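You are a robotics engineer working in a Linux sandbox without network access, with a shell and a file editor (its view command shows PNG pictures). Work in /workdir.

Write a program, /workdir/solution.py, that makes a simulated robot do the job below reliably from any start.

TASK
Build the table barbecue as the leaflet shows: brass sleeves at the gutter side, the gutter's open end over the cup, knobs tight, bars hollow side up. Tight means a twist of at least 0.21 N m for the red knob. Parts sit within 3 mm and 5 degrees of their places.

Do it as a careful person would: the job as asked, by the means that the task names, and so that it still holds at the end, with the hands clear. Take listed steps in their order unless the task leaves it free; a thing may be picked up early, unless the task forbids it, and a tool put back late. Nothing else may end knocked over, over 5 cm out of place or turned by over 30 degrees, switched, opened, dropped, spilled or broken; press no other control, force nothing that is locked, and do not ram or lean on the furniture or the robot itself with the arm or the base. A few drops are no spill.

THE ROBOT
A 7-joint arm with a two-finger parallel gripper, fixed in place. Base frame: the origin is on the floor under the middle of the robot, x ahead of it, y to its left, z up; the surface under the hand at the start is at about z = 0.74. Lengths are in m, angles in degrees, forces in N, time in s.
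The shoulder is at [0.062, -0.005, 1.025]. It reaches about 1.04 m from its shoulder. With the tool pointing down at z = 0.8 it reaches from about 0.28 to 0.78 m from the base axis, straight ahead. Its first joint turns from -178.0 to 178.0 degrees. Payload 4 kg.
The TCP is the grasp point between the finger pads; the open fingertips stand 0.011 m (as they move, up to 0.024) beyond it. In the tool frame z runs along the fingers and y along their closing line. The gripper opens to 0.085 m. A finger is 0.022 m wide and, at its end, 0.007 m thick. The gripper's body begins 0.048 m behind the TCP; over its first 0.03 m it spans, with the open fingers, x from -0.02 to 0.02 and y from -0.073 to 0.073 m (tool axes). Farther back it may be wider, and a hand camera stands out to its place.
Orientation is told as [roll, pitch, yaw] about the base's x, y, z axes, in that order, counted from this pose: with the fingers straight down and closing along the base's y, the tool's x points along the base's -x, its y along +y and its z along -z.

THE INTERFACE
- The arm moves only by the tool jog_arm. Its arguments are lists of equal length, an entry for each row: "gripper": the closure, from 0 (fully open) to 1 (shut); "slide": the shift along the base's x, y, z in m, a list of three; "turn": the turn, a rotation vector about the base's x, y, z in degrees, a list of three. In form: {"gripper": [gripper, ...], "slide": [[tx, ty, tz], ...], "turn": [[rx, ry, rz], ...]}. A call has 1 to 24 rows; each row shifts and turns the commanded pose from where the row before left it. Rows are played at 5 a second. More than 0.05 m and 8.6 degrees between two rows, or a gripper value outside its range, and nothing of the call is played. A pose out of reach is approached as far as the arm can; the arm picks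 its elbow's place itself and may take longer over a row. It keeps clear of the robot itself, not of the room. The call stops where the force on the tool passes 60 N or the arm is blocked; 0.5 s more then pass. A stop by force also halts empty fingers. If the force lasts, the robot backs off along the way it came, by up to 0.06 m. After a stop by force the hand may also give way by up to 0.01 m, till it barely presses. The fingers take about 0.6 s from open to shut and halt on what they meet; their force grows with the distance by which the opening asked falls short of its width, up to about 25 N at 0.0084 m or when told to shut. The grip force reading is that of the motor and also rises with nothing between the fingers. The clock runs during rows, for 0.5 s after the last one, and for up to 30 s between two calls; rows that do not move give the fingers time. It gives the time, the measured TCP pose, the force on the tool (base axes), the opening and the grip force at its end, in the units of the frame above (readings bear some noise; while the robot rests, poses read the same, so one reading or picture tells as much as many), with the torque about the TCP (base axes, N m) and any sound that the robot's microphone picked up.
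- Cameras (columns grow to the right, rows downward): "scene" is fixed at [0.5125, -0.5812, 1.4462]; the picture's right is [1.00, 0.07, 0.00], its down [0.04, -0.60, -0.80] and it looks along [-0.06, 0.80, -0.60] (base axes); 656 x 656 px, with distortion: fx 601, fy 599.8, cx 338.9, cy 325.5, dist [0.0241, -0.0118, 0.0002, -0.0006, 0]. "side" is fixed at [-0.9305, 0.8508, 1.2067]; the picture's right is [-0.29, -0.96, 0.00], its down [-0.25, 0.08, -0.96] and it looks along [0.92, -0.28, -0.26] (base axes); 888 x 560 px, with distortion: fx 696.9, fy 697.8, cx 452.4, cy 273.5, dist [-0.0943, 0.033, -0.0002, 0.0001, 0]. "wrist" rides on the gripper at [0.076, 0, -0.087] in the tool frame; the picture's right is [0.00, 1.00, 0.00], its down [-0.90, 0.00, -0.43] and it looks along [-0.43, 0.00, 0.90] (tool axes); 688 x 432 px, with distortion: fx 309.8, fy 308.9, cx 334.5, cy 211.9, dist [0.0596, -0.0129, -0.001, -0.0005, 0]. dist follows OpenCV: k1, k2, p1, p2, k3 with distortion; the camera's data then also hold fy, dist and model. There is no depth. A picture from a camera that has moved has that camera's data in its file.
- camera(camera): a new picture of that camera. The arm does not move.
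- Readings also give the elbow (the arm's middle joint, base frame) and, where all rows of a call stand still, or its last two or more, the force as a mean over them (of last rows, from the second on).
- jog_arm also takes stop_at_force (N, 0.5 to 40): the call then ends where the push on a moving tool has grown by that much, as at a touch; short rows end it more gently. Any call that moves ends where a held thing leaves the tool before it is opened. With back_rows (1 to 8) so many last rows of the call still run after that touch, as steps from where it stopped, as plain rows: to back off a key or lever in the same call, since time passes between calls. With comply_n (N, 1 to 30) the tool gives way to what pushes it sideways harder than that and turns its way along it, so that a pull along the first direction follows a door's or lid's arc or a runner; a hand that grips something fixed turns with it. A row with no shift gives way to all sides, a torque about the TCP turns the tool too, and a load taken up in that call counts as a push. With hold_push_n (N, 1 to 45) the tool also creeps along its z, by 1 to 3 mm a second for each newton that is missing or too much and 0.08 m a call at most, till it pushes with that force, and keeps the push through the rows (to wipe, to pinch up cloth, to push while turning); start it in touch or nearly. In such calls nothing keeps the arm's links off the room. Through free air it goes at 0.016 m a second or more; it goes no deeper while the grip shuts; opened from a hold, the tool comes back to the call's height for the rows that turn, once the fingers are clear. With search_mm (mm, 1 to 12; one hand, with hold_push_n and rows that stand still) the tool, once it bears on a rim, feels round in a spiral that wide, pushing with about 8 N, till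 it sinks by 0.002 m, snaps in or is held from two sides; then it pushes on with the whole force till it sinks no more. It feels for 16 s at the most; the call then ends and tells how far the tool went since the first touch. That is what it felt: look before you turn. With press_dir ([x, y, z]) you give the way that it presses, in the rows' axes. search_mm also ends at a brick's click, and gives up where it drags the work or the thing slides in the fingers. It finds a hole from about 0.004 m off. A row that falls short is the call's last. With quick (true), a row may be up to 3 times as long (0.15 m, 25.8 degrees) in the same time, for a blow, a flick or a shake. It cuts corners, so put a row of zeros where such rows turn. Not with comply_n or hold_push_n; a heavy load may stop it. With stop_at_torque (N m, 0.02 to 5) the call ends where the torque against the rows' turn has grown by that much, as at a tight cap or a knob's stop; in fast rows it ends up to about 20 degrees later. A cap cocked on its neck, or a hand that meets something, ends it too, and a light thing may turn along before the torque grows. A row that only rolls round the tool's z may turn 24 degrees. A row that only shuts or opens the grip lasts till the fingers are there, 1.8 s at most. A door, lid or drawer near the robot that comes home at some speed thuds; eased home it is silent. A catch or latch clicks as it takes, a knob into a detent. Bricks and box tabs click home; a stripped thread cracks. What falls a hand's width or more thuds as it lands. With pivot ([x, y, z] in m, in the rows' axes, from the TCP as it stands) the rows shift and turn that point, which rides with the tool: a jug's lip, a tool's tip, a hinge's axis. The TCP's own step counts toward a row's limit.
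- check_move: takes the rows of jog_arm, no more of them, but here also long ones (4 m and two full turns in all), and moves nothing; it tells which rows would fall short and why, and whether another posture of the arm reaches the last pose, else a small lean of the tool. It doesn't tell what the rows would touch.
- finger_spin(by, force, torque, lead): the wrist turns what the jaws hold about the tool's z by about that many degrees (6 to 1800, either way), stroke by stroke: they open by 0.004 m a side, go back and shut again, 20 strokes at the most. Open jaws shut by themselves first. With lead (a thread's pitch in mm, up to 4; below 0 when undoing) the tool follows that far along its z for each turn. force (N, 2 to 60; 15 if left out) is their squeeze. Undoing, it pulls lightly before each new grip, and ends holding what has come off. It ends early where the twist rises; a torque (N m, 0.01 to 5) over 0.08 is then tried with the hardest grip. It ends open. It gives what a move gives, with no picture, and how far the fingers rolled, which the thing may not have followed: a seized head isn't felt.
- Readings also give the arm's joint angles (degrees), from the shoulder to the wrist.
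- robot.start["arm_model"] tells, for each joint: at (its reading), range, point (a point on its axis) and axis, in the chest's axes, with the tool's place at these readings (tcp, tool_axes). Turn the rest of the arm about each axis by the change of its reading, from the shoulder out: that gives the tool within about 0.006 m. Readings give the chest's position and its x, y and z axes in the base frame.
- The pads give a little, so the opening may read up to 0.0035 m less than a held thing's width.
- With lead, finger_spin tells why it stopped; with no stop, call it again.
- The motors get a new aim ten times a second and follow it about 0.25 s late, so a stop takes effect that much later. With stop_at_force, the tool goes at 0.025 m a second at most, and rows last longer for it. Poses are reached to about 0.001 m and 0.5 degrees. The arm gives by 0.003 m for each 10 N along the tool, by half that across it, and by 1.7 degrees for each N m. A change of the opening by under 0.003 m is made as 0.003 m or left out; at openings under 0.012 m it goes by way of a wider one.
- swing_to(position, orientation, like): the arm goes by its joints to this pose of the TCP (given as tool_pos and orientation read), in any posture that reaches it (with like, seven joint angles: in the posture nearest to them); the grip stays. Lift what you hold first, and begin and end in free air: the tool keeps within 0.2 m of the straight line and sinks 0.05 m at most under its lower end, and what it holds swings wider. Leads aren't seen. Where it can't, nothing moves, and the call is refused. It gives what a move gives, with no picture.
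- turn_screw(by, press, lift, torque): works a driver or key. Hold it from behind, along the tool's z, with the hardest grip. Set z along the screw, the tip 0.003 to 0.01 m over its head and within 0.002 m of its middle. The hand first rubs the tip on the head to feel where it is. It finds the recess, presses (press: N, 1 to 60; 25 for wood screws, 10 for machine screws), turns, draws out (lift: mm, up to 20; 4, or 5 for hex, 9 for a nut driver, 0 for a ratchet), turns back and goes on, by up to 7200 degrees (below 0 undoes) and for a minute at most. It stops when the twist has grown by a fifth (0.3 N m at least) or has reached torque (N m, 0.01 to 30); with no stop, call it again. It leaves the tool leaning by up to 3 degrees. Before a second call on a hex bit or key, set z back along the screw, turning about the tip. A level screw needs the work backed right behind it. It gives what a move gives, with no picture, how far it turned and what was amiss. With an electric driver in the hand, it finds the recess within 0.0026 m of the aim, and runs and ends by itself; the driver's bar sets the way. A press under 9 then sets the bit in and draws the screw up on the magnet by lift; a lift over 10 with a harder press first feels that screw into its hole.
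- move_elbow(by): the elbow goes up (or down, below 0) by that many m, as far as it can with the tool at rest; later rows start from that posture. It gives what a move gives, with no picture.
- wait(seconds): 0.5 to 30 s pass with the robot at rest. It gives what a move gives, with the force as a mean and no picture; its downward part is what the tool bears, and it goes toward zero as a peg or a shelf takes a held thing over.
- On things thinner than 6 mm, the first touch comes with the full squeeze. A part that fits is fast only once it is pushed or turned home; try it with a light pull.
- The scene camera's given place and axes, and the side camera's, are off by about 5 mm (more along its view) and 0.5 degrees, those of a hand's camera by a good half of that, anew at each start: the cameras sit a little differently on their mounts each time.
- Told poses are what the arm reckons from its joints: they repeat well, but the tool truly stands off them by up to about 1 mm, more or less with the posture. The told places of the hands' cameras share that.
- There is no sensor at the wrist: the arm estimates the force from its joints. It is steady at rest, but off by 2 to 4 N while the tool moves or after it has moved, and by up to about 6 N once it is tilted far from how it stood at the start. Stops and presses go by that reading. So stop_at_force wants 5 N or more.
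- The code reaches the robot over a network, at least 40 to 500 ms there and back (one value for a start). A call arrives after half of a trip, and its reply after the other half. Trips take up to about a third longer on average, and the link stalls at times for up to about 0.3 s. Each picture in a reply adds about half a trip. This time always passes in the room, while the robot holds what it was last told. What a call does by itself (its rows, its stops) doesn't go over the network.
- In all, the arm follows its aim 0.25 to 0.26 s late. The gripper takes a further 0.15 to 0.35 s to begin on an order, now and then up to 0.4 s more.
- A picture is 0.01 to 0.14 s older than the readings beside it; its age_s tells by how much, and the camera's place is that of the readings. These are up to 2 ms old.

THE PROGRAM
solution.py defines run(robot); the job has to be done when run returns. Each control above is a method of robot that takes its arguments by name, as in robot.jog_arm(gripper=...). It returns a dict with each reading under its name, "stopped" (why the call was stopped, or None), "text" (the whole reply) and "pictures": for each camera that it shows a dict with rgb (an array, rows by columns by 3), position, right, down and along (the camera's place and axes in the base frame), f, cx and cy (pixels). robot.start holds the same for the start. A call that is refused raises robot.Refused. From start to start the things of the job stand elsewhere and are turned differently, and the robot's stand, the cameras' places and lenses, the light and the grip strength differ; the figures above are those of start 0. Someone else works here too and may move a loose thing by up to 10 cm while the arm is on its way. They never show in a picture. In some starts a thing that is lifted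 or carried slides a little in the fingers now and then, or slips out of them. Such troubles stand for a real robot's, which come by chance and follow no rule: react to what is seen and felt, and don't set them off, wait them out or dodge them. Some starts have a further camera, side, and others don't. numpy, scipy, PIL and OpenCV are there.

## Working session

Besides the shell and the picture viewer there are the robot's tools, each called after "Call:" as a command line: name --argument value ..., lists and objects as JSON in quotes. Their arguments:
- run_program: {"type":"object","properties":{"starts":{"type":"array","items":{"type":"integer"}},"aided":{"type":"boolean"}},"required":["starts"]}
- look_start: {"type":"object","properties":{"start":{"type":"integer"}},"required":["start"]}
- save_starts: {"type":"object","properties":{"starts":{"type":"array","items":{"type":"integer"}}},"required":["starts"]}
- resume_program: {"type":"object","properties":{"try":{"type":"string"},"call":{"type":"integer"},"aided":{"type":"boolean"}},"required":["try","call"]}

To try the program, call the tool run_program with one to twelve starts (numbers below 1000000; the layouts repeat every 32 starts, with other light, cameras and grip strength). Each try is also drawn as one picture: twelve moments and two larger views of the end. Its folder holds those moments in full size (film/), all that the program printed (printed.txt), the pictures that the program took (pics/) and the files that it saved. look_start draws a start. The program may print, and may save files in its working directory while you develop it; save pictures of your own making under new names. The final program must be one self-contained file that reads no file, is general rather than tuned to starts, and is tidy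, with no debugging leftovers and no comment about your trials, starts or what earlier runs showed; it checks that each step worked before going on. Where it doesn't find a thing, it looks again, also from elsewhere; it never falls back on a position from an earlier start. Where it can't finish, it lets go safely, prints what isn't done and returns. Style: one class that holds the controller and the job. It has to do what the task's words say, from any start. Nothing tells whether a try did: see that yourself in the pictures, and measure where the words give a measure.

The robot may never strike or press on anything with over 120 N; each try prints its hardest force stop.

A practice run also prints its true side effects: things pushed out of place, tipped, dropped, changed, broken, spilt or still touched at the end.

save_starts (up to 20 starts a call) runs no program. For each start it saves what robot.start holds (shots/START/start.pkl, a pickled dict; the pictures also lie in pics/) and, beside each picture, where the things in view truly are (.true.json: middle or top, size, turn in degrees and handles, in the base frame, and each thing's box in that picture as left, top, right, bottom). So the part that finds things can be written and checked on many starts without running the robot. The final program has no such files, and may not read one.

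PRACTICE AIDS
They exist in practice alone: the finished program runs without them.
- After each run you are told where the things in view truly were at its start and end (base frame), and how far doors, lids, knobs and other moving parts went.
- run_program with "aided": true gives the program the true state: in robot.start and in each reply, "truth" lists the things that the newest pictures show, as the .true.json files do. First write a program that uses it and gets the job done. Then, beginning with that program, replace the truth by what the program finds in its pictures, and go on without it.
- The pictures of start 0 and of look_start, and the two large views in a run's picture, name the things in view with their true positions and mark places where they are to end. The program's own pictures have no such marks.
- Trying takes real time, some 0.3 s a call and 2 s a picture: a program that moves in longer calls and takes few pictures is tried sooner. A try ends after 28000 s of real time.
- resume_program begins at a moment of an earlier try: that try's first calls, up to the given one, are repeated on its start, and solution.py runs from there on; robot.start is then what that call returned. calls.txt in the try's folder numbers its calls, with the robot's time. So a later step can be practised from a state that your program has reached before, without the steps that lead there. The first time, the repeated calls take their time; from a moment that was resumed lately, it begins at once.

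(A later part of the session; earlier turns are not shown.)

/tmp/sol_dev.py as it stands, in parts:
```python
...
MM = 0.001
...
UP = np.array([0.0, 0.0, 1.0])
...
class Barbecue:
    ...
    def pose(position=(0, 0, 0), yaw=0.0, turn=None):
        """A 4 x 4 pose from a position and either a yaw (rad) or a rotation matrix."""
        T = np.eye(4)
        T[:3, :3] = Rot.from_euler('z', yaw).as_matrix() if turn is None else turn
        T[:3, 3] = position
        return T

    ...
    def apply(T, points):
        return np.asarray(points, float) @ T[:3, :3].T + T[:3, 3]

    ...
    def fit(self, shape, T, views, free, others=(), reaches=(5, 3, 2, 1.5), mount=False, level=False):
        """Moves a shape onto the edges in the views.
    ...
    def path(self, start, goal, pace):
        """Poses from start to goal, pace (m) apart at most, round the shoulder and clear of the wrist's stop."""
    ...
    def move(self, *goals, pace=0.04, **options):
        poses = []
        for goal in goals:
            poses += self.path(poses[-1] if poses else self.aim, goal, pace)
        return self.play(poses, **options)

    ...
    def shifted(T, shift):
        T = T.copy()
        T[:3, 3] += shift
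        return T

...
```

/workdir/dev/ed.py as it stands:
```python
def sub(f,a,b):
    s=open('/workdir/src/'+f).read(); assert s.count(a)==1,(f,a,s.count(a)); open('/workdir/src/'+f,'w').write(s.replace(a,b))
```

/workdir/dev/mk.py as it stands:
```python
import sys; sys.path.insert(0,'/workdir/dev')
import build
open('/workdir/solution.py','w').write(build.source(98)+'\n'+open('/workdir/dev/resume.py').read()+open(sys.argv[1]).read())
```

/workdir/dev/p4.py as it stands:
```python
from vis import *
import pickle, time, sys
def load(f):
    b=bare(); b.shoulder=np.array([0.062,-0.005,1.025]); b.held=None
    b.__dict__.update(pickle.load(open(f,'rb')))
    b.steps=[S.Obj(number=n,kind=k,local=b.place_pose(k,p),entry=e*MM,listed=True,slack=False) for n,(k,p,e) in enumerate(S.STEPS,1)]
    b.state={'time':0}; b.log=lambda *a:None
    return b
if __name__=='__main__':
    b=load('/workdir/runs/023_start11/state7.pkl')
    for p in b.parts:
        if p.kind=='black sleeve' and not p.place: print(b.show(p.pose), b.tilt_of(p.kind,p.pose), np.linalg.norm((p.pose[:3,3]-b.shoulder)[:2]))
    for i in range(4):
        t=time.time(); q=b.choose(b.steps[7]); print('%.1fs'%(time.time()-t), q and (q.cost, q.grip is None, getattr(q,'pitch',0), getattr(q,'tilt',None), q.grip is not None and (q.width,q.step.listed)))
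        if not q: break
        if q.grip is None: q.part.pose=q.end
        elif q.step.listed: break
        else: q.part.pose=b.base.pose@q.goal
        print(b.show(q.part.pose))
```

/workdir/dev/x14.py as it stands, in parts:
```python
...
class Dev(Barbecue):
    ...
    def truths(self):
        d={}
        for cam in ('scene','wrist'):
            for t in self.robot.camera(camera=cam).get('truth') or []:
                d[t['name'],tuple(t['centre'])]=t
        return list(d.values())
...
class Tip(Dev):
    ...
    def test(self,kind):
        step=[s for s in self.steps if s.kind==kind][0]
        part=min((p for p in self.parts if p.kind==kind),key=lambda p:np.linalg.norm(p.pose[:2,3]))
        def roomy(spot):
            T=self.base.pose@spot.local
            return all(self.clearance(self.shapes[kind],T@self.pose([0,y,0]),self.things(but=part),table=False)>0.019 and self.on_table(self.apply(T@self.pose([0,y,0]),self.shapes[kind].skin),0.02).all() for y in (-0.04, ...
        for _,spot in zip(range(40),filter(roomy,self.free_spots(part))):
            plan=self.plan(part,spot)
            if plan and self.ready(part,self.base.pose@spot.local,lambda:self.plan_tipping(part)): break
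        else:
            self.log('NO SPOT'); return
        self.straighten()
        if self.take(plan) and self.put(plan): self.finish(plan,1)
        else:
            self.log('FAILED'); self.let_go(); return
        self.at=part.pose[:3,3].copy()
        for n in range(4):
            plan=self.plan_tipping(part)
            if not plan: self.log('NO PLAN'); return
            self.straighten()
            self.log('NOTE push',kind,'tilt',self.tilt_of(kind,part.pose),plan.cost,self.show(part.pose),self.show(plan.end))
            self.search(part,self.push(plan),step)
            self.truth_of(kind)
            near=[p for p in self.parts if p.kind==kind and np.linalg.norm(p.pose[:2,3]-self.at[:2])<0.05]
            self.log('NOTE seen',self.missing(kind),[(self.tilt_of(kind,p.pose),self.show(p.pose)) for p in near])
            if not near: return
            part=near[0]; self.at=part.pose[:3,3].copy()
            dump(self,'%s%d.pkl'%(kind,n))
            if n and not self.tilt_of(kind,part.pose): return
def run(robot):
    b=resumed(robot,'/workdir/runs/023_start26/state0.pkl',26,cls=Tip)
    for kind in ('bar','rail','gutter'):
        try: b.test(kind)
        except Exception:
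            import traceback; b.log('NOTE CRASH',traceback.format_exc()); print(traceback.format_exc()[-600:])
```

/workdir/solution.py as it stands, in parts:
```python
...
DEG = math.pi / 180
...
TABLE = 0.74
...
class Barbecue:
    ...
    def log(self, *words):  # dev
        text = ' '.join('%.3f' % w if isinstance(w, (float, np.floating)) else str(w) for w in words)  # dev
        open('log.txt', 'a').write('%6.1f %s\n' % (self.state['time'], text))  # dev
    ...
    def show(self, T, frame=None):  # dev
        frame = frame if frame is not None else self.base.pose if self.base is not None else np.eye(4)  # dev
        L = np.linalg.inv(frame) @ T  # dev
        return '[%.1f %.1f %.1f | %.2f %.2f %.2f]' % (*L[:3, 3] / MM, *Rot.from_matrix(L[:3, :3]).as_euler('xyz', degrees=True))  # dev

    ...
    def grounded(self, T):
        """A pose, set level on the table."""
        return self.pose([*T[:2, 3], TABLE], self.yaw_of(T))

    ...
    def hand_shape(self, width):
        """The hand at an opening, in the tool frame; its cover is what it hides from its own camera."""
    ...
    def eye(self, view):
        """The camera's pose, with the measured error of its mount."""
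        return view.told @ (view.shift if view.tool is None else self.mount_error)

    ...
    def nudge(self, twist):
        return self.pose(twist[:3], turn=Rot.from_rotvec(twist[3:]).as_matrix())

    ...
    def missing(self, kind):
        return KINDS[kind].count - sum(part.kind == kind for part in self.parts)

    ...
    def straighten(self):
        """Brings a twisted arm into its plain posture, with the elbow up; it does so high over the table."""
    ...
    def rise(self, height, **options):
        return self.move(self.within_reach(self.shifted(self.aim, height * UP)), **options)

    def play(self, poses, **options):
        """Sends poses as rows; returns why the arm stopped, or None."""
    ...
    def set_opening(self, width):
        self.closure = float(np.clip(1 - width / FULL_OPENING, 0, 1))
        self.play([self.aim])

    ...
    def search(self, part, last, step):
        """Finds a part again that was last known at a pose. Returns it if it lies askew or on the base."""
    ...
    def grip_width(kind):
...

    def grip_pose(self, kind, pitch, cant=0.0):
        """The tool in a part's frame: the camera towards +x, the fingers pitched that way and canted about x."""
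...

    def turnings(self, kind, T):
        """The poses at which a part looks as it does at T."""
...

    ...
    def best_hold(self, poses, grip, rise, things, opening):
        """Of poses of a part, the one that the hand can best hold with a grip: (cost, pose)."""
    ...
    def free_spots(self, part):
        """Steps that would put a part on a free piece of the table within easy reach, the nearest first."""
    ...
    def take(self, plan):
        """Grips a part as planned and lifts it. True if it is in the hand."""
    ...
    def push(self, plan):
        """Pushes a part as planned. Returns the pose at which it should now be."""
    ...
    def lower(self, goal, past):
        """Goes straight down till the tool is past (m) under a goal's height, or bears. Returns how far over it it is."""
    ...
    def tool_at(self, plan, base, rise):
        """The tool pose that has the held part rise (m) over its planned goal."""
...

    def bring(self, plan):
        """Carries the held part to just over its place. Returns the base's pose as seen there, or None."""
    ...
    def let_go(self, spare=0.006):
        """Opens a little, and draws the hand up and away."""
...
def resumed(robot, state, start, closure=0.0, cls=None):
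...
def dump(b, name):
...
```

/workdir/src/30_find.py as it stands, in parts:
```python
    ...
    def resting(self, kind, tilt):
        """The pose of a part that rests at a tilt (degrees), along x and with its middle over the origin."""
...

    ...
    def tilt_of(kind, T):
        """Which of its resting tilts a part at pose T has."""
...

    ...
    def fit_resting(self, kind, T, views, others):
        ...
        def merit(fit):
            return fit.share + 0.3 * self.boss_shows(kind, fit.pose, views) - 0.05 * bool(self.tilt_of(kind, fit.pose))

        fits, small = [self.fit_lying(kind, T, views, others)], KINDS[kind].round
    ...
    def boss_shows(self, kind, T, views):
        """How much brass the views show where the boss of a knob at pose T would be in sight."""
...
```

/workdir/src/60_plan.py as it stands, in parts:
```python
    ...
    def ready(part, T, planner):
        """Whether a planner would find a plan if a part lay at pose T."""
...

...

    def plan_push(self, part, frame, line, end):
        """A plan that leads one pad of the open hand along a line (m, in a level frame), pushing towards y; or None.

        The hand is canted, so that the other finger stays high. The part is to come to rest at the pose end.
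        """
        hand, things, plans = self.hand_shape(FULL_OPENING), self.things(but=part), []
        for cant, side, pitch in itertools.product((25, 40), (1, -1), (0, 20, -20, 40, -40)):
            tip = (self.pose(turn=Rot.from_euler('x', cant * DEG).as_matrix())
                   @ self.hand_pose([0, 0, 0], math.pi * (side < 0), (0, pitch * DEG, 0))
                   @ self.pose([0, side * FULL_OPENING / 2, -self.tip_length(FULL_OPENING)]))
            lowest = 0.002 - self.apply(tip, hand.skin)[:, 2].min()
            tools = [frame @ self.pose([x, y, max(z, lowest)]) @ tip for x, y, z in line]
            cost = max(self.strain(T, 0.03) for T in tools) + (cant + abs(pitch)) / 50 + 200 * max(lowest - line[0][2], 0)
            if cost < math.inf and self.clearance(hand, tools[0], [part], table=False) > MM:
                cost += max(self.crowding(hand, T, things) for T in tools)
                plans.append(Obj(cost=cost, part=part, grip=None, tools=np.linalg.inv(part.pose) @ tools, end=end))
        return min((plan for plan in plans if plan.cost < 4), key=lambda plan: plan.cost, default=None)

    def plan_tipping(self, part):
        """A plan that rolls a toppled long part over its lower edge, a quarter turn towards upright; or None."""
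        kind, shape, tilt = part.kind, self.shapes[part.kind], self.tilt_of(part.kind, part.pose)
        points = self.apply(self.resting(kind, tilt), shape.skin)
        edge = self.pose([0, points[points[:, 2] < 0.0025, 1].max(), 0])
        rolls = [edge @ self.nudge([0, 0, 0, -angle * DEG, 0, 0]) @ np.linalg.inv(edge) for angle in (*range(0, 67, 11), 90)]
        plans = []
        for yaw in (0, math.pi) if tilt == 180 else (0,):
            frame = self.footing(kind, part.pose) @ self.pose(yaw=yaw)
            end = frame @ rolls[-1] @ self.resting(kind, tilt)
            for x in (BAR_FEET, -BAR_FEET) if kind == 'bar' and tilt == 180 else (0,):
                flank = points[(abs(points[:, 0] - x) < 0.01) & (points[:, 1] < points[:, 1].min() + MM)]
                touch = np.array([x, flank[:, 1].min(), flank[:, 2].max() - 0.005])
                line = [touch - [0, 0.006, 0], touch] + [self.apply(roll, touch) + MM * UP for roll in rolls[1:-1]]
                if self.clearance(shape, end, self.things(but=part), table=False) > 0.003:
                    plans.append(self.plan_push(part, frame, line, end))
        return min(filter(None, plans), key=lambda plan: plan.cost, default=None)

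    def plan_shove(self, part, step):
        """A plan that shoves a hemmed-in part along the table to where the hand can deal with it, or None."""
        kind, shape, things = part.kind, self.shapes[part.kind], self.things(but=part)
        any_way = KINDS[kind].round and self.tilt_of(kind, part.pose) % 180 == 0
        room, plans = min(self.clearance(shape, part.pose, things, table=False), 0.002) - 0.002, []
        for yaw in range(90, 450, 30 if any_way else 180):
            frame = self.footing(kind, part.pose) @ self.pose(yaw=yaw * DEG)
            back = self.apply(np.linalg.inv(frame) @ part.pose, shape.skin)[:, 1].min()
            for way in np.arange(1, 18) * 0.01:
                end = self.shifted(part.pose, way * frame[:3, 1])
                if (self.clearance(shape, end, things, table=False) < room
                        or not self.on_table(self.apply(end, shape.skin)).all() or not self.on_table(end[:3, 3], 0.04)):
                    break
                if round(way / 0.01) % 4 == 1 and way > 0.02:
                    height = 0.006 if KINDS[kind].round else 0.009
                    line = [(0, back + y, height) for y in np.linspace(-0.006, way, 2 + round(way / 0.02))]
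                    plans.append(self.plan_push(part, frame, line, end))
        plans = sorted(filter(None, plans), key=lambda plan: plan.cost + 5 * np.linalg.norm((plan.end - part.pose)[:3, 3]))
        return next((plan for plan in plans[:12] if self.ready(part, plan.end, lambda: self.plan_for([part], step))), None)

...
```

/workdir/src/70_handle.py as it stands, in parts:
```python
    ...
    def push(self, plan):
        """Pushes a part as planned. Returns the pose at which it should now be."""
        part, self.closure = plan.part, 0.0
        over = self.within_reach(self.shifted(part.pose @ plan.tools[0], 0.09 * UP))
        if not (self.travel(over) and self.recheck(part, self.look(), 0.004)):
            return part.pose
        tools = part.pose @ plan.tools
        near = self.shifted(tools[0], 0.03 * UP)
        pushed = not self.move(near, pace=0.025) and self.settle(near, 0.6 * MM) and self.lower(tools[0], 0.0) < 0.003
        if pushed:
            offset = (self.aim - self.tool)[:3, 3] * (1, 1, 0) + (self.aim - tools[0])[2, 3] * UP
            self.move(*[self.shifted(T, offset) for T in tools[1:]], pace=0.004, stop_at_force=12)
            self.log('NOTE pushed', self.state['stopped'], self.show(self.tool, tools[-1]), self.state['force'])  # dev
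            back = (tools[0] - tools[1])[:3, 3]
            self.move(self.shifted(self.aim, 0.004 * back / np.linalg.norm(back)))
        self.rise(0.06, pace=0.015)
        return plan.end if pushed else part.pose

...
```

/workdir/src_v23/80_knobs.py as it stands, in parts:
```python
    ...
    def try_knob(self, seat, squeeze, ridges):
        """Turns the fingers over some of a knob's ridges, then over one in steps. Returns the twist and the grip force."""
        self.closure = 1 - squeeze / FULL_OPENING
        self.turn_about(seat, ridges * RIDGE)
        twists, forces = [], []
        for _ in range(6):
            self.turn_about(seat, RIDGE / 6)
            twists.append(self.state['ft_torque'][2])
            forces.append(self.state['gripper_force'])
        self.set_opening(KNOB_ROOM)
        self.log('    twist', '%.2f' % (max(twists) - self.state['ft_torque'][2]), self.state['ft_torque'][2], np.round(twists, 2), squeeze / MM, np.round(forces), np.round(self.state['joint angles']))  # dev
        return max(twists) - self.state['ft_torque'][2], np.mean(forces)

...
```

```bash
cd /workdir && grep -v "^ *[0-9.]*     [a-z]* *[a-z]* [0-9]" runs/025_start26/log.txt | cut -c1-220; cat runs/025_start26/printed.txt | tail
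```

```text
 138.6   recheck 0.949 858 [-0.6 0.7 0.0 | -0.00 0.00 0.04] 9.449
 140.6   recheck 0.970 732 [0.3 0.5 0.0 | -0.00 -0.00 0.02] 0.000
 145.8   down -0.350 [-0.2 0.2 0.3 | -0.16 -0.10 -0.29] [-0.1, 0.7, -0.5]
 147.4   shut 24.000 33.300 [0.1, -0.1, 0.5]
 148.3   lifted None 24.000 [-0.2, 0.7, -3.4] [0.01, -0.09, -0.17]
 162.5   held 0.852 686 [-1.1 0.4 1.4 | 0.22 -0.15 -0.11] px 1.990 8.544
 166.3   held 0.837 686 [-1.1 0.4 1.4 | 0.19 -0.12 -0.10] px 1.918 8.560
 169.6   over [-0.1 -1.2 6.2 | -0.23 -0.10 0.08] [0.1, 1.3, -1.2]
 170.8   set -0.510 [0.1 -1.0 -0.5 | -0.31 -0.10 0.02] [1.5, 0.2, 2.2] None
 175.5 NOTE push bar tilt 0 1.303 [375.0 100.0 0.0 | 0.00 0.00 60.00] [364.8 105.9 11.8 | -90.00 0.00 60.00]
 177.9   recheck 0.722 625 [-0.5 -1.1 -0.0 | -0.00 -0.00 -0.08] 0.000
 191.2 NOTE pushed None [1.2 -0.5 -1.2 | 0.06 -0.19 0.14] [-0.3, 0.9, -0.5]
 204.6 NOTE askew ['0.76/2747', '0.76/2747', '0.76/2747']
 204.6     fallen bar ['0.77 0.00', '0.77 0.00', '0.44 0.00', '0.41 0.00']
 204.6 rescan {}
 204.6 NOTE truth bar [[368, 105, 11, 0, -78.0]]
 204.6 NOTE seen 0 [(0, '[367.6 104.8 -0.0 | 0.00 0.00 57.00]')]
 204.6 NOTE push bar tilt 0 1.606 [367.6 104.8 -0.0 | 0.00 0.00 57.00] [357.7 111.3 11.8 | -90.00 0.00 57.00]
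 221.1   recheck 0.889 448 [-1.5 0.0 -0.0 | -0.00 0.00 0.05] 0.000
 231.8 NOTE pushed None [0.7 0.0 -0.4 | -0.02 -0.11 0.17] [-0.1, 1.0, -1.4]
 245.1 NOTE askew ['0.29/2501', '0.29/2501', '0.29/2501']
 245.1     fallen bar ['0.32 0.00', '0.32 0.00', '0.80 0.00', '0.31 0.00']
 245.1 rescan {}
 245.1 NOTE truth bar [[346, 120, 12, 90, -78.0]]
 245.1 NOTE seen 0 [(90, '[354.3 113.6 12.0 | 90.00 -0.00 -123.15]')]
 245.1 NOTE push bar tilt 90 2.307 [354.3 113.6 12.0 | 90.00 -0.00 -123.15] [364.4 107.0 -0.0 | 0.00 -0.00 -123.15]
 261.5   recheck 0.897 455 [-0.2 0.0 0.9 | -0.00 0.01 -0.00] 0.000
 271.0 NOTE pushed None [2.6 0.7 -2.0 | 0.24 0.10 0.54] [1.1, 1.9, 4.1]
 284.7 NOTE askew ['0.44/2749', '0.47/2759', '0.47/2759']
 284.7     fallen bar ['0.31 0.00', '0.30 0.00', '0.82 0.00', '0.47 0.00']
 284.7 rescan {}
 284.7 NOTE truth bar [[364, 108, 12, 90, -74.0]]
 284.7 NOTE seen 0 [(90, '[373.7 101.8 12.0 | 90.00 -0.00 -118.65]')]
 284.7 NOTE push bar tilt 90 1.719 [373.7 101.8 12.0 | 90.00 -0.00 -118.65] [384.3 96.1 -0.0 | 0.00 -0.00 -118.65]
 302.1   recheck 0.888 455 [0.1 0.0 0.9 | -0.00 0.02 -0.00] 0.000
 313.2 NOTE pushed None [2.6 -0.4 -1.6 | 0.44 0.18 0.41] [1.5, 3.2, 4.4]
 326.7 NOTE askew ['0.52/2759', '0.52/2759', '0.35/2327']
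 326.7     fallen bar ['0.27 0.00', '0.32 0.00', '0.56 0.00', '0.35 0.00']
 326.7     fallen bar ['0.33 0.00', '0.33 0.00', '0.38 0.00', '0.40 0.00']
 326.7     fallen bar ['0.13 0.00', '0.13 0.00', '0.16 0.00', '0.14 0.00']
 326.7     fallen bar ['0.15 0.00', '0.18 0.00', '0.15 0.00', '0.12 0.00']
 326.7     fallen bar ['0.13 0.00', '0.14 0.00', '0.18 0.00', '0.15 0.00']
 326.7     fallen bar ['0.11 0.00', '0.12 0.00', '0.18 0.00', '0.12 0.00']
 326.7     fallen bar ['0.12 0.00', '0.13 0.00', '0.18 0.00', '0.14 0.00']
 326.7 rescan {'bar': 1}
 366.4     fallen rail ['0.79 0.00', '0.79 0.00', '0.45 0.00', '0.65 0.00']
 366.4     fallen bar ['0.75 0.00', '0.75 0.00', '0.52 0.00', '0.35 0.00']
 366.4     fallen bar ['0.77 0.00', '0.77 0.00', '0.52 0.00', '0.33 0.00']
 366.4     fallen gutter ['0.66 0.00', '0.72 0.00', '0.74 0.00', '0.70 0.00']
 366.4     fallen bar ['0.42 0.00', '0.42 0.00', '0.77 0.00', '0.50 0.00']
 366.4 rescan {}
 366.4 NOTE truth bar [[387, 98, 12, 90, -67.0]]
 366.4 NOTE seen 0 [(90, '[396.8 92.0 12.0 | 90.00 -0.00 -111.71]')]
 366.4 NO SPOT
 366.4 NO SPOT
```

```bash
cd /workdir && cat dev/cond.py; for d in runs/01[5-9]* runs/020* runs/023*; do [ -f $d/log.txt ] && awk -v d=$(basename $d) '/STEP/{k=$3" "$4} /FAILED/{print d, k, $1, $3, $4, $5, $6, $7, $8; getline; if ($0 ~ /truth/) print "      ", substr($0,1,120)}' $d/log.txt | cut -c1-140; done
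```

```text
import sys,re
# one line a step
def short(l):
    l=l[7:].strip(); l=re.sub(r'\.(\d)\d+',r'.\1',l) if l.startswith(('set','down','over')) else l
    return l
for d in sys.argv[1:]:
    print('==',d); out=''
    L=open('/workdir/runs/%s/log.txt'%d).read().split('\n'); on=False
    for l in L:
        w=l.split()
        if len(w)<2: continue
        k=w[1]; nums=re.findall(r'-?\d+\.?\d*',l[7:])
        if k=='STEP':
            on=True; print(out); m=re.search(r'STEP (.*?) \[(\S+) (\S+).*pitch (-?\d+) roll (\d+)',l); out='%s %s p%s r%s:'%(w[0].split('.')[0],m[1][:6],m[4],m[5])
        elif not on: continue
        elif k=='recheck': out+=' rc%s'%w[2][1:4]+('(%s,%s)'%(nums[2],nums[3]) if abs(float(nums[2]))+abs(float(nums[3]))>3.5 else '')
        elif k=='held':
            px=float(w[w.index('px')+1]); out+=' h%s'%w[2][1:4]+('(%s,%s,%s|%s)'%(nums[2],nums[3],nums[4],nums[6]) if px>2.5 else '')
        elif k=='base' and on: out+=' B(%s,%s,%s|%s)'%(nums[2],nums[3],nums[4],nums[7]) if max(abs(float(x)) for x in nums[2:5])>1.5 or float(nums[0])<.5 else ''
        elif k=='set': out+='' if out.endswith(' set%.1f'%float(w[2])) else ' set%.1f'%float(w[2])
        elif k=='down': out+=' down%.1f'%float(w[2]) if abs(float(w[2]))>1.5 else ''
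        elif k=='placed': out+=' P%s(%s,%s,%s|%.1f,%.1f,%.1f)'%(w[2][1:4],*nums[2:5],*map(float,nums[5:8]))+(' e%.0f'%float(nums[8]) if len(nums)>8 else '')
        elif k in('lifted','carried'): out+=' '+l[7:].strip()[:70] if w[2]!='None' else ''
        elif k=='twist': out+=' t%s'%nums[0]
        elif k=='knob' and 'ridge' in l: out+=' k%s/%s'%(nums[3],w[-1])
        elif k=='first': out+=' first%s'%nums[3]
        elif k in('tight','FAILED','NO','rescan','felt','borne'): out+=' '+l[7:].strip()[:60 if k not in('felt','borne') else 4]
        elif k=='stroke' and w[-1]!='None': out+=' STOP'
        elif k in ('NOTE',): out+=' <'+l[7:].strip()[5:90]+'>'
    print(out)
016_start4 gutter [0.0 178.1 34.400 None    
016_start4 rail [-0.0 432.1 6.400 stopped in row 6: the
016_start6 bar [20.0 1869.8 23.900 None    
016_start6 bar [20.0 1885.7 85.300 None    
016_start6 bar [20.0 1961.0 12.400 stopped in row 3: the
016_start6 bar [20.0 2089.2 23.500 None    
016_start6 bar [20.0 2221.4 25.200 None    
017_start7 brick [0.0 151.3 55.300 None held at [234.5 -83.6
017_start7 brick [-0.0 210.0 54.700 None held at [166.6 -96.2
017_start7 brick [-0.0 266.6 55.300 None held at [164.7 -97.7
017_start7 brick [-0.0 327.1 55.300 None held at [164.5 -99.5
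017_start7 brick [-0.0 387.3 54.700 None held at [165.1 -98.9
017_start7 brick [-0.0 447.3 55.300 None held at [162.3 -97.9
017_start7 brick [-0.0 508.3 54.700 None held at [164.9 -97.8
017_start7 brick [-0.0 567.5 55.300 None held at [160.8 -99.6
017_start9 brick [0.0 139.1 63.300 None held at None 
        142.6 NOTE truth [[374, -120, 11, 0]]
017_start9 brick [0.0 164.8 85.100 None held at None 
        167.9 NOTE truth [[374, -120, 11, 0]]
018_start17 gutter [0.0 190.0 33.900 None held at None 
        193.4 NOTE truth [[-49, -142, 10, 0]]
018_start7 brick [0.0 118.0 63.200 None held at None 
        121.2 NOTE truth [[221, -226, 11, 0]]
018_start7 bar [20.0 1805.4 12.400 stopped in row 4: the
       1810.6 NOTE truth []
019_start34 brass sleeve 250.6 8.700 None held at [-63.3 -286.0
        254.9 NOTE truth [[-103, -207, 11, 0]]
019_start44 brick [0.0 98.7 85.200 None held at None 
        101.3 NOTE truth []
019_start61 brick [0.0 78.7 43.200 stopped in row 5: the
         82.2 NOTE truth [[248, -171, 11, 0]]
019_start61 gutter [0.0 233.6 34.400 None held at None 
        236.6 NOTE truth [[-42, -135, 10, 0]]
019_start61 gutter [0.0 355.3 25.900 None held at [0.6 -116.4
019_start61 knob [135.0 1450.4 15.700 stopped in row 8: the
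       1454.4 NOTE truth []
019_start62 brick [0.0 111.6 63.200 None held at None 
        114.6 NOTE truth [[291, -221, 11, 0]]
019_start63 brass sleeve 214.4 29.500 None held at None 
        217.5 NOTE truth [[-60, -193, 11, 0]]
019_start63 bar [60.0 2295.5 11.900 stopped in row 6: the
       2299.6 NOTE truth [[-285, -83, 11, 0]]
019_start70 brick [0.0 64.2 63.200 None held at None 
         66.8 NOTE truth [[251, -211, 11, 0]]
019_start70 knob [-135.0 488.8 16.400 stopped in row 5: the
        492.7 NOTE truth []
019_start70 knob [135.0 861.1 85.200 None held at None 
        863.6 NOTE truth []
019_start70 knob [135.0 940.3 85.200 None held at None 
        943.0 NOTE truth []
019_start70 knob [135.0 992.6 85.200 None held at None 
        995.1 NOTE truth []
019_start70 knob [135.0 1073.0 85.200 None held at None 
       1075.6 NOTE truth []
019_start70 knob [135.0 1152.8 85.200 None held at None 
       1155.3 NOTE truth []
019_start70 knob [135.0 1175.1 85.200 None held at None 
       1177.6 NOTE truth []
019_start70 knob [135.0 1197.2 85.200 None held at None 
       1199.8 NOTE truth []
019_start70 knob [135.0 1274.3 85.200 None held at None 
       1276.8 NOTE truth []
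020_start4 laybra [-142.4 269.9 8.800 stopped in row 15: the
020_start4 upbra [-164.6 349.6 19.500 None    
023_start11 black sleeve 289.8 9.500 stopped in row 17: the
        293.6 NOTE truth [[-240, 88, 10, 90]]
023_start16 knob [-135.0 551.3 36.400 None held at None 
        555.1 NOTE truth []
023_start20 gutter [0.0 184.6 14.400 stopped in row 6: the
        188.7 NOTE truth []
023_start20 brass sleeve 295.6 8.800 stopped in row 21: the
        299.5 NOTE truth [[89, -207, 11, 0]]
023_start20 bar [20.0 1786.5 12.000 stopped in row 13: the
       1790.6 NOTE truth [[-246, -17, 11, 0]]
023_start20 bar [20.0 1826.1 11.600 stopped in row 4: the
       1829.9 NOTE truth []
023_start21 brick [-0.0 58.8 63.300 None held at None 
         61.9 NOTE truth [[314, -232, 11, 0]]
023_start21 brick [225.0 92.8 43.000 stopped in row 7: the
         96.7 NOTE truth [[232, -138, 11, 0]]
023_start21 knob [-135.0 501.1 15.700 stopped in row 21: the
        505.2 NOTE truth []
023_start21 knob [135.0 1371.4 16.400 stopped in row 10: the
       1375.2 NOTE truth []
023_start23 brick [-0.0 79.1 63.200 None held at None 
         83.4 NOTE truth [[258, -117, 11, 0]]
023_start23 rail [-0.0 562.8 6.000 stopped in row 9: the
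        568.4 NOTE truth [[346, -67, 8, 0]]
023_start23 bar [60.0 2272.4 12.400 stopped in row 7: the
       2277.3 NOTE truth [[-344, -122, 22, 7], [17, 2, 91, 4]]
023_start24 gutter [0.0 180.3 33.500 None held at None 
        183.6 NOTE truth [[-52, -159, 10, 0]]
023_start24 black sleeve 388.2 9.100 stopped in row 20: the
        392.4 NOTE truth [[-119, -196, 10, 90]]
023_start24 black sleeve 426.2 9.100 stopped in row 1: the
        430.4 NOTE truth [[-121, -197, 10, 90]]
023_start25 cup [131.6 207.5 34.800 None held at [130.8 -123.5
023_start25 cup [131.6 243.2 43.200 None held at None 
        246.5 NOTE truth [[308, -206, 17, 0]]
```

```bash
cd /workdir && python - <<'E'
import sys; sys.path.insert(0,'dev')
from ed import sub
sub('60_plan.py',"""        for cant, side, pitch in itertools.product((25, 40), (1, -1), (0, 20, -20, 40, -40)):""",
"""        for cant, side, pitch in itertools.product(cants, (1, -1), (0, 20, -20, 40, -40)):""")
sub('60_plan.py',"def plan_push(self, part, frame, line, end):","def plan_push(self, part, frame, line, end, cants):")
sub('60_plan.py','''        """A plan that rolls a toppled long part over its lower edge, a quarter turn towards upright; or None."""
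''','''        """A plan that rolls a toppled long part over its lower edge, a quarter turn towards upright; or None.

        Where the part shows its hollow side, the pad goes in under the upper lip and lifts it.
        """
''')
sub('60_plan.py',"""                touch = np.array([x, flank[:, 1].min(), flank[:, 2].max() - 0.005])
                line = [touch - [0, 0.006, 0], touch] + [self.apply(roll, touch) + MM * UP for roll in rolls[1:-1]]
""","""                touch = np.array([x, flank[:, 1].min() + inset, flank[:, 2].max() - 0.005 - 0.7 * inset])
                line = [touch - [0, 0.006 + inset, 0]] + [self.apply(roll, touch) for roll in rolls[:-1]]
""")
sub('60_plan.py',"""(*range(0, 67, 11), 90)]
        plans = []
""","""(*range(0, 78, 11), 90)]
        plans, inset = [], 0.005 * (tilt == 90 and kind != 'rail')
""")
sub('60_plan.py',"""                    plans.append(self.plan_push(part, frame, line, end))
        return min(filter""","""                    plans.append(self.plan_push(part, frame, line, end, (40,)))
        return min(filter""")
sub('60_plan.py',"""                    line = [(0, back + y, height) for y in np.linspace(-0.006, way, 2 + round(way / 0.02))]
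                    plans.append(self.plan_push(part, frame, line, end))""",
"""                    line = [(0, back + y, height) for y in (*np.linspace(-0.006, way, 2 + round(way / 0.02)), way - 0.004)]
                    plans.append(self.plan_push(part, frame, line, end, (25, 40)))""")
sub('70_handle.py',"""            back = (tools[0] - tools[1])[:3, 3]
            self.move(self.shifted(self.aim, 0.004 * back / np.linalg.norm(back)))
""","")
sub('30_find.py',"""            return fit.share + 0.3 * self.boss_shows(kind, fit.pose, views) - 0.05 * bool(self.tilt_of(kind, fit.pose))
""","""            toppled = bool(self.tilt_of(kind, fit.pose))
            return fit.share + 0.3 * self.boss_shows(kind, fit.pose, views) - (0.05 if small else 0.12) * toppled
""")
s=open('dev/x14.py').read()
s=s.replace("for y in (-0.04,0.04))","for y in (0.02,0.04))").replace("range(4)","range(6)")
s=s.replace("if plan and self.ready(part,self.base.pose@spot.local,lambda:self.plan_tipping(part)): break",
"""T=self.base.pose@spot.local
            if plan and self.ready(part,T,lambda:self.plan_tipping(part)) and self.ready(part,T@self.pose([0,0.035,0],math.pi)@self.resting(kind,90),lambda:self.plan_tipping(part)): break""")
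s=s.replace("if n and not self.tilt_of(kind,part.pose): return","if fell and not self.tilt_of(kind,part.pose): return\n            fell=fell or self.tilt_of(kind,part.pose)").replace("        for n in range(6)","        fell=0\n        for n in range(6)")
s=s.replace("range(40),filter","range(200),filter")
s=s.replace("state0.pkl","state7.pkl").replace("('bar','rail','gutter')","('bar','rail')")
open('dev/x14.py','w').write(s)
E
python dev/mk.py dev/x14.py; grep DONE runs/023_start26/log.txt | sed -n 8p; t=$(grep DONE runs/023_start26/log.txt | sed -n 8p | awk '{print $1}'); grep " $t s" runs/023_start26/calls.txt
```

```text
 371.0 DONE 7 True [ 36.  58.  10.  41. -16.  58.  19.]
264 371.0 s jog_arm
265 371.0 s camera
```

Call:
resume_program --try "023_start26" --call 265 --aided true

```text
start 26: the program ran to its end; ended at 779 s after 197 calls; force stops 0; side effects: none; picture: runs/026_start26/film.png
truly, at the start (base frame, m): firebrick middle [0.606, 0.2, 0.751], turned 44.0 degrees; firebrick middle [0.683, 0.148, 0.751], turned 46.0 degrees; fat cup middle [0.749, 0.355, 0.757], turned 81.0 degrees; fat gutter middle [0.428, 0.379, 0.75], turned -42.0 degrees; notched rail middle [0.758, 0.099, 0.748], turned 43.0 degrees; short brass sleeve middle [0.276, 0.413, 0.751], turned -123.0 degrees; short brass sleeve middle [0.362, 0.359, 0.751], turned -31.0 degrees; notched rail middle [0.891, 0.098, 0.748], turned 35.0 degrees; long black sleeve middle [0.539, 0.222, 0.756], turned -25.0 degrees; long black sleeve middle [0.515, 0.189, 0.756], turned -44.0 degrees; grill bar middle [0.295, 0.522, 0.751], turned -43.0 degrees; grill bar middle [0.279, 0.579, 0.751], turned -47.0 degrees; grill bar middle [0.287, 0.67, 0.751],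 turned -46.0 degrees; grill bar middle [0.197, 0.647, 0.751], turned -43.0 degrees; grill bar middle [0.144, 0.672, 0.751], turned -44.0 degrees; grill bar middle [0.126, 0.753, 0.751], turned -44.0 degrees
truly, at the end (base frame, m): firebrick middle [0.593, 0.522, 0.775], turned -45.0 degrees; firebrick middle [0.537, 0.466, 0.775], turned -45.0 degrees; fat cup middle [0.575, 0.318, 0.766], turned 65.0 degrees; fat gutter middle [0.485, 0.413, 0.8], turned -45.0 degrees; notched rail middle [0.911, 0.261, 0.748], turned 11.0 degrees; short brass sleeve middle [0.604, 0.343, 0.801], turned 162.0 degrees; short brass sleeve middle [0.414, 0.535, 0.801], turned -54.0 degrees; notched rail middle [0.891, 0.098, 0.748], turned 35.0 degrees; long black sleeve middle [0.527, 0.647, 0.806], turned -55.0 degrees; long black sleeve middle [0.718, 0.456, 0.806], turned 30.0 degrees; grill bar middle [0.625, 0.175, 0.751], turned -105.0 degrees; grill bar middle [0.279, 0.579, 0.751], turned -47.0 degrees; grill bar middle [0.287, 0.67, 0.751], turned -46.0 degrees; grill bar middle [0.197, 0.647, 0.751], turned -43.0 degrees; grill bar middle [0.144, 0.672, 0.751], turned -44.0 degrees; grill bar middle [0.126, 0.753, 0.751], turned -44.0 degrees
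```

```bash
cd /workdir && grep -v "^ *[0-9.]*     [a-z]* *[a-z]* [0-9]" runs/026_start26/log.txt | cut -c1-200; cat runs/026_start26/printed.txt | tail
```

```text
 382.2   recheck 0.940 950 [-0.1 0.7 0.0 | -0.00 0.00 0.03] 18.899
 384.4   recheck 0.966 790 [0.3 0.3 0.0 | -0.00 -0.00 0.06] 0.000
 389.6   down -0.842 [0.0 0.4 0.9 | -0.45 -0.10 0.14] [0.4, 1.1, -0.9]
 390.7   shut 24.000 32.900 [0.2, 1.4, -0.4]
 391.7   lifted None 24.000 [-0.3, 0.9, -3.7] [0.04, -0.16, -0.04]
 402.2   held 0.688 661 [0.1 0.4 1.1 | 0.09 -0.62 0.09] px 1.475 0.000
 405.8   held 0.683 661 [-0.0 0.4 1.1 | 0.12 -0.64 0.07] px 1.531 0.000
 409.1   over [0.2 -0.4 5.2 | 0.09 -0.00 0.21] [1.3, 1.9, -0.7]
 410.3   set 0.312 [0.7 0.2 0.3 | 0.09 -0.10 0.21] [-0.5, 1.2, 4.1] None
 414.9 NOTE push bar tilt 0 0.811 [275.0 -200.0 0.0 | 0.00 0.00 30.00] [269.1 -189.8 11.8 | -90.00 0.00 30.00]
 417.6   recheck 0.773 602 [0.9 -0.6 -0.0 | -0.00 -0.00 0.32] 0.000
 428.7 NOTE pushed None [0.8 0.2 0.3 | -0.20 0.03 0.03] [-2.0, 1.0, -2.3]
 440.1 NOTE askew ['0.41/2488', '0.41/2488', '0.41/2488']
 440.1     fallen bar ['0.73 0.00', '0.73 0.00', '0.44 0.00', '0.33 0.00']
 440.1 rescan {}
 440.1 NOTE truth bar [[275, -196, 11, 0, -105.0]]
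 440.1 NOTE seen 0 [(0, '[274.0 -195.7 0.0 | 0.00 0.00 30.24]')]
 440.1 NOTE push bar tilt 0 0.811 [274.0 -195.7 0.0 | 0.00 0.00 30.24] [268.0 -185.5 11.8 | -90.00 0.00 30.24]
 460.3   recheck 0.784 603 [-0.1 -0.5 -0.0 | -0.00 0.00 0.01] 0.000
 471.0 NOTE pushed None [-0.6 -0.4 -0.1 | 0.00 0.10 0.27] [-2.0, 0.8, -1.8]
 482.4 NOTE askew ['0.49/2499', '0.49/2499', '0.49/2499']
 482.4     fallen bar ['0.72 0.00', '0.72 0.00', '0.45 0.00', '0.32 0.00']
 482.4 rescan {}
 482.4 NOTE truth bar [[273, -193, 11, 0, -105.0]]
 482.4 NOTE seen 0 [(0, '[272.7 -193.4 0.0 | 0.00 -0.00 29.92]')]
 482.4 NOTE push bar tilt 0 0.811 [272.7 -193.4 0.0 | 0.00 -0.00 29.92] [266.8 -183.1 11.8 | -90.00 -0.00 29.92]
 503.1   recheck 0.773 614 [-0.4 -0.4 -0.0 | -0.00 0.00 0.03] 0.000
 514.0 NOTE pushed None [-0.4 0.7 -0.1 | 0.10 0.12 0.14] [-1.6, 0.8, -1.6]
 525.3 NOTE askew ['0.44/2753', '0.44/2753', '0.44/2753']
 525.3     fallen bar ['0.67 0.00', '0.67 0.00', '0.44 0.00', '0.35 0.00']
 525.3 rescan {}
 525.3 NOTE truth bar [[272, -191, 11, 0, -105.0]]
 525.3 NOTE seen 0 [(0, '[271.9 -191.9 0.0 | 0.00 -0.00 29.76]')]
 525.3 NOTE push bar tilt 0 0.811 [271.9 -191.9 0.0 | 0.00 -0.00 29.76] [266.0 -181.6 11.8 | -90.00 -0.00 29.76]
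 544.4   recheck 0.778 618 [-0.3 0.0 -0.0 | -0.00 0.00 0.02] 0.000
 555.3 NOTE pushed None [0.3 0.5 0.4 | -0.30 -0.03 0.28] [-1.6, -0.5, -1.1]
 566.6 NOTE askew ['0.50/2495', '0.50/2495', '0.50/2495']
 566.6     fallen bar ['0.70 0.00', '0.70 0.00', '0.45 0.00', '0.36 0.00']
 566.6 rescan {}
 566.6 NOTE truth bar [[271, -188, 11, 0, -105.0]]
 566.6 NOTE seen 0 [(0, '[270.1 -188.6 0.0 | 0.00 -0.00 29.64]')]
 566.6 NOTE push bar tilt 0 0.812 [270.1 -188.6 0.0 | 0.00 -0.00 29.64] [264.3 -178.4 11.8 | -90.00 -0.00 29.64]
 584.8   recheck 0.795 605 [-0.3 -0.2 -0.0 | -0.00 0.00 0.03] 0.000
 595.5 NOTE pushed None [0.1 0.3 0.6 | 0.00 0.01 -0.15] [-1.8, 0.2, -2.0]
 606.8 NOTE askew ['0.50/2501', '0.50/2501', '0.50/2501']
 606.8     fallen bar ['0.71 0.00', '0.71 0.00', '0.45 0.00', '0.35 0.00']
 606.8 rescan {}
 606.8 NOTE truth bar [[270, -185, 11, 0, -105.0]]
 606.8 NOTE seen 0 [(0, '[268.5 -185.8 0.0 | 0.00 -0.00 29.76]')]
 606.8 NOTE push bar tilt 0 0.812 [268.5 -185.8 0.0 | 0.00 -0.00 29.76] [262.7 -175.6 11.8 | -90.00 -0.00 29.76]
 626.2   recheck 0.782 611 [-0.1 -0.3 -0.0 | -0.00 0.00 0.03] 0.000
 637.1 NOTE pushed None [0.3 0.1 0.0 | -0.10 -0.06 -0.07] [-1.1, 0.6, -2.4]
 648.5 NOTE askew ['0.48/2332', '0.48/2332', '0.48/2332']
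 648.5     fallen bar ['0.75 0.00', '0.75 0.00', '0.44 0.00', '0.32 0.00']
 648.5 rescan {}
 648.5 NOTE truth bar [[268, -184, 11, 0, -105.0]]
 648.5 NOTE seen 0 [(0, '[267.5 -184.0 0.0 | 0.00 -0.00 29.83]')]
 674.4   recheck 0.831 331 [-0.5 0.6 -0.0 | -0.00 0.00 -0.02] 44.931
 676.5   recheck 0.881 290 [0.8 0.0 0.0 | -0.00 0.00 0.05] 0.000
 681.7   down 0.688 [0.1 0.3 -0.8 | 0.16 0.20 0.05] [-0.3, 1.2, -0.6]
 682.8   shut 18.000 32.700 [-0.2, 0.6, 0.0]
 683.8   lifted None 18.000 [-0.8, 0.8, -2.2] [-0.11, -0.08, -0.04]
 687.5   held 0.889 232 [0.0 0.4 0.4 | -0.10 0.55 -0.00] px 0.965 49.874
 691.0   held 0.862 232 [0.0 0.3 0.4 | -0.11 0.54 0.03] px 0.945 50.379
 694.4   over [0.6 0.0 5.5 | -0.08 -0.10 -0.09] [-0.1, 2.0, -2.4]
 695.5   set 0.245 [1.7 0.2 0.2 | 0.15 -0.00 -0.10] [0.2, 1.4, 0.5] None
 700.3 NOTE push rail tilt 0 2.381 [450.0 50.0 0.0 | 0.00 0.00 60.00] [442.2 54.5 9.0 | -90.00 0.00 60.00]
 703.3   recheck 0.859 269 [1.3 -0.6 -0.0 | -0.00 0.00 -0.09] 0.000
 714.9 NOTE pushed None [1.7 -0.8 -0.6 | 0.04 -0.19 -0.44] [-1.4, 0.3, 2.8]
 727.7 NOTE askew ['0.20/1545', '0.20/1545', '0.20/1545']
 727.7 rescan {}
 727.7 NOTE truth rail [[430, 66, 8, 0, 13.0]]
 727.7 NOTE seen 0 [(0, '[429.7 65.4 -0.0 | 0.00 0.00 57.56]')]
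 727.7 NOTE push rail tilt 0 1.851 [429.7 65.4 -0.0 | 0.00 0.00 57.56] [422.1 70.3 9.0 | -90.00 0.00 57.56]
 744.3   recheck 0.831 267 [-1.0 0.1 -0.0 | -0.00 0.00 -0.03] 0.000
 755.1 NOTE pushed None [1.4 -1.0 -0.9 | -0.46 -0.05 -0.32] [-0.8, -0.2, 2.0]
 767.9 NOTE askew ['0.21/1545', '0.21/1545', '0.21/1545']
 767.9 rescan {}
 767.9 NOTE truth rail [[410, 79, 8, 0, 11.0]]
 767.9 NOTE seen 0 [(0, '[409.2 79.3 -0.0 | 0.00 0.00 56.04]')]
 767.9 NO PLAN
```

```bash
cd /workdir && python - <<'E'
h=open('dev/x9.py').read().split('def run(robot)')[0]
open('dev/x14.py','w').write(h+'''
class Tip(Dev):
    def truth_of(self,kind):
        B=np.linalg.inv(self.base.pose)
        self.log('NOTE truth',kind,[(self.apply(B,t['centre'])/MM).round().astype(int).tolist()+[t['tilt'],t['yaw']] for t in self.truths() if self.NAMES.get(t['name'],'knob')==kind and np.linalg.norm(np.array(t['centre'][:2])-self.at[:2])<0.08])
    def topple(self,part):
        kind,things=part.kind,self.things(but=part); width=self.grip_width(kind); hand=self.hand_shape(width+0.012)
        for pitch in (0,10,20):
            grip=self.grip_pose(kind,pitch*DEG)
            c,source=self.best_hold(self.turnings(kind,part.pose),grip,0.03,things,width+0.008)
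            if c>2: continue
            for _,spot in zip(range(400),self.free_spots(part)):
                for T in self.turnings(kind,self.base.pose@spot.local):
                  for s in (1,-1):
                    G=T@self.nudge([0,0,0,s*65*DEG,0,0])
                    G=self.shifted(G,(TABLE+0.005-min(self.apply(G@grip,hand.skin)[:,2].min(),self.apply(G,self.shapes[kind].skin)[:,2].min()))*UP)
                    c,goal=self.best_hold([G],grip,0.03,things,width+0.012)
                    L=T@self.pose([0,-s*0.015,0],math.pi*(s<0))@self.resting(kind,90)
                    if c<1.2 and all(self.ready(part,self.shifted(L,d*T[:3,1]),lambda:self.plan_tipping(part)) for d in (-0.015,0.015)):
                        spot.local=np.linalg.inv(self.base.pose)@goal
                        return Obj(part=part,step=spot,grip=grip,width=width,cant=0,roll=0.0,goal=spot.local,way_round=np.linalg.inv(part.pose)@source)
    def test(self,kind):
        step=[s for s in self.steps if s.kind==kind][0]
        part=min((p for p in self.parts if p.kind==kind),key=lambda p:np.linalg.norm(p.pose[:2,3]))
        plan=self.topple(part)
        if not plan: self.log('NO SPOT'); return
        self.straighten()
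        if not (self.take(plan) and self.bring(plan) is not None):
            self.log('FAILED'); self.let_go(); return
        self.lower(self.tool_at(plan,self.base.pose,0),0); self.log('NOTE j',np.round(self.state['joint angles']))
        self.set_opening(plan.width+0.012); self.held=None
        self.play([self.shifted(self.aim,-0.07*self.aim[:3,2])],quick=True); self.rise(0.08)
        last=self.grounded(self.base.pose@plan.goal); self.at=last[:3,3]
        for n in range(4):
            self.search(part,last,step)
            self.truth_of(kind)
            near=[p for p in self.parts if p.kind==kind and np.linalg.norm(p.pose[:2,3]-self.at[:2])<0.08]
            self.log('NOTE seen',self.missing(kind),[(self.tilt_of(kind,p.pose),self.show(p.pose)) for p in near])
            if not near: return
            part=near[0]; self.at=part.pose[:3,3].copy()
            dump(self,'%s%d.pkl'%(kind,n))
            if not self.tilt_of(kind,part.pose) or n==3: return
            plan=self.plan_tipping(part)
            if not plan: self.log('NO PLAN'); return
            self.straighten()
            self.log('NOTE push',kind,'tilt',self.tilt_of(kind,part.pose),plan.cost,self.show(part.pose),self.show(plan.end))
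            last=self.push(plan)
def run(robot):
    b=resumed(robot,'/workdir/runs/023_start26/state7.pkl',26,cls=Tip)
    for kind in ('rail','bar'):
        try: b.test(kind)
        except Exception:
            import traceback; b.log('NOTE CRASH',traceback.format_exc()); print(traceback.format_exc()[-600:])
''')
E
python dev/mk.py dev/x14.py; cd dev; cat > p5.py <<'E'
from p4 import *
import importlib.util
spec=importlib.util.spec_from_file_location('sol','/workdir/solution.py'); m=importlib.util.module_from_spec(spec); spec.loader.exec_module(m)
b=load('/workdir/runs/023_start26/state7.pkl'); b.__class__=m.Tip
for kind in ('rail','bar'):
    t=time.time(); part=min((p for p in b.parts if p.kind==kind),key=lambda p:np.linalg.norm(p.pose[:2,3]))
    q=b.topple(part); print(kind,q and b.show(q.goal,np.eye(4)),time.time()-t)
E
python p5.py
```

```text
rail [325.0 -275.0 34.2 | 65.00 0.00 0.00] 0.42607617378234863
bar [175.0 -200.0 34.0 | 65.00 0.00 0.00] 2.0857696533203125
```

Call:
resume_program --try "023_start26" --call 265 --aided true

```text
start 26: the program ran to its end; ended at 765 s after 177 calls; force stops 0; side effects: grill rail0 on the floor; picture: runs/027_start26/film.png
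truly, at the start (base frame, m): firebrick middle [0.606, 0.2, 0.751], turned 44.0 degrees; firebrick middle [0.683, 0.148, 0.751], turned 46.0 degrees; fat cup middle [0.749, 0.355, 0.757], turned 81.0 degrees; fat gutter middle [0.428, 0.379, 0.75], turned -42.0 degrees; notched rail middle [0.758, 0.099, 0.748], turned 43.0 degrees; short brass sleeve middle [0.276, 0.413, 0.751], turned -123.0 degrees; short brass sleeve middle [0.362, 0.359, 0.751], turned -31.0 degrees; notched rail middle [0.891, 0.098, 0.748], turned 35.0 degrees; long black sleeve middle [0.539, 0.222, 0.756], turned -25.0 degrees; long black sleeve middle [0.515, 0.189, 0.756], turned -44.0 degrees; grill bar middle [0.295, 0.522, 0.751], turned -43.0 degrees; grill bar middle [0.279, 0.579, 0.751], turned -47.0 degrees; grill bar middle [0.287, 0.67, 0.751], turned -46.0 degrees; grill bar middle [0.197, 0.647, 0.751], turned -43.0 degrees; grill bar middle [0.144, 0.672, 0.751], turned -44.0 degrees; grill bar middle [0.126, 0.753, 0.751], turned -44.0 degrees
truly, at the end (base frame, m): firebrick middle [0.593, 0.522, 0.775], turned -45.0 degrees; firebrick middle [0.537, 0.466, 0.775], turned -45.0 degrees; fat cup middle [0.575, 0.318, 0.766], turned 65.0 degrees; fat gutter middle [0.485, 0.413, 0.8], turned -45.0 degrees; notched rail middle [0.545, -0.076, 0.009], turned -65.0 degrees; short brass sleeve middle [0.604, 0.343, 0.801], turned 162.0 degrees; short brass sleeve middle [0.414, 0.535, 0.801], turned -54.0 degrees; notched rail middle [0.891, 0.098, 0.748], turned 35.0 degrees; long black sleeve middle [0.527, 0.647, 0.806], turned -55.0 degrees; long black sleeve middle [0.718, 0.456, 0.806], turned 30.0 degrees; grill bar middle [0.54, 0.218, 0.751], turned -136.0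 degrees; grill bar middle [0.279, 0.579, 0.751], turned -47.0 degrees; grill bar middle [0.287, 0.67, 0.751], turned -46.0 degrees; grill bar middle [0.197, 0.647, 0.751], turned -43.0 degrees; grill bar middle [0.144, 0.672, 0.751], turned -44.0 degrees; grill bar middle [0.126, 0.753, 0.751], turned -44.0 degrees
```

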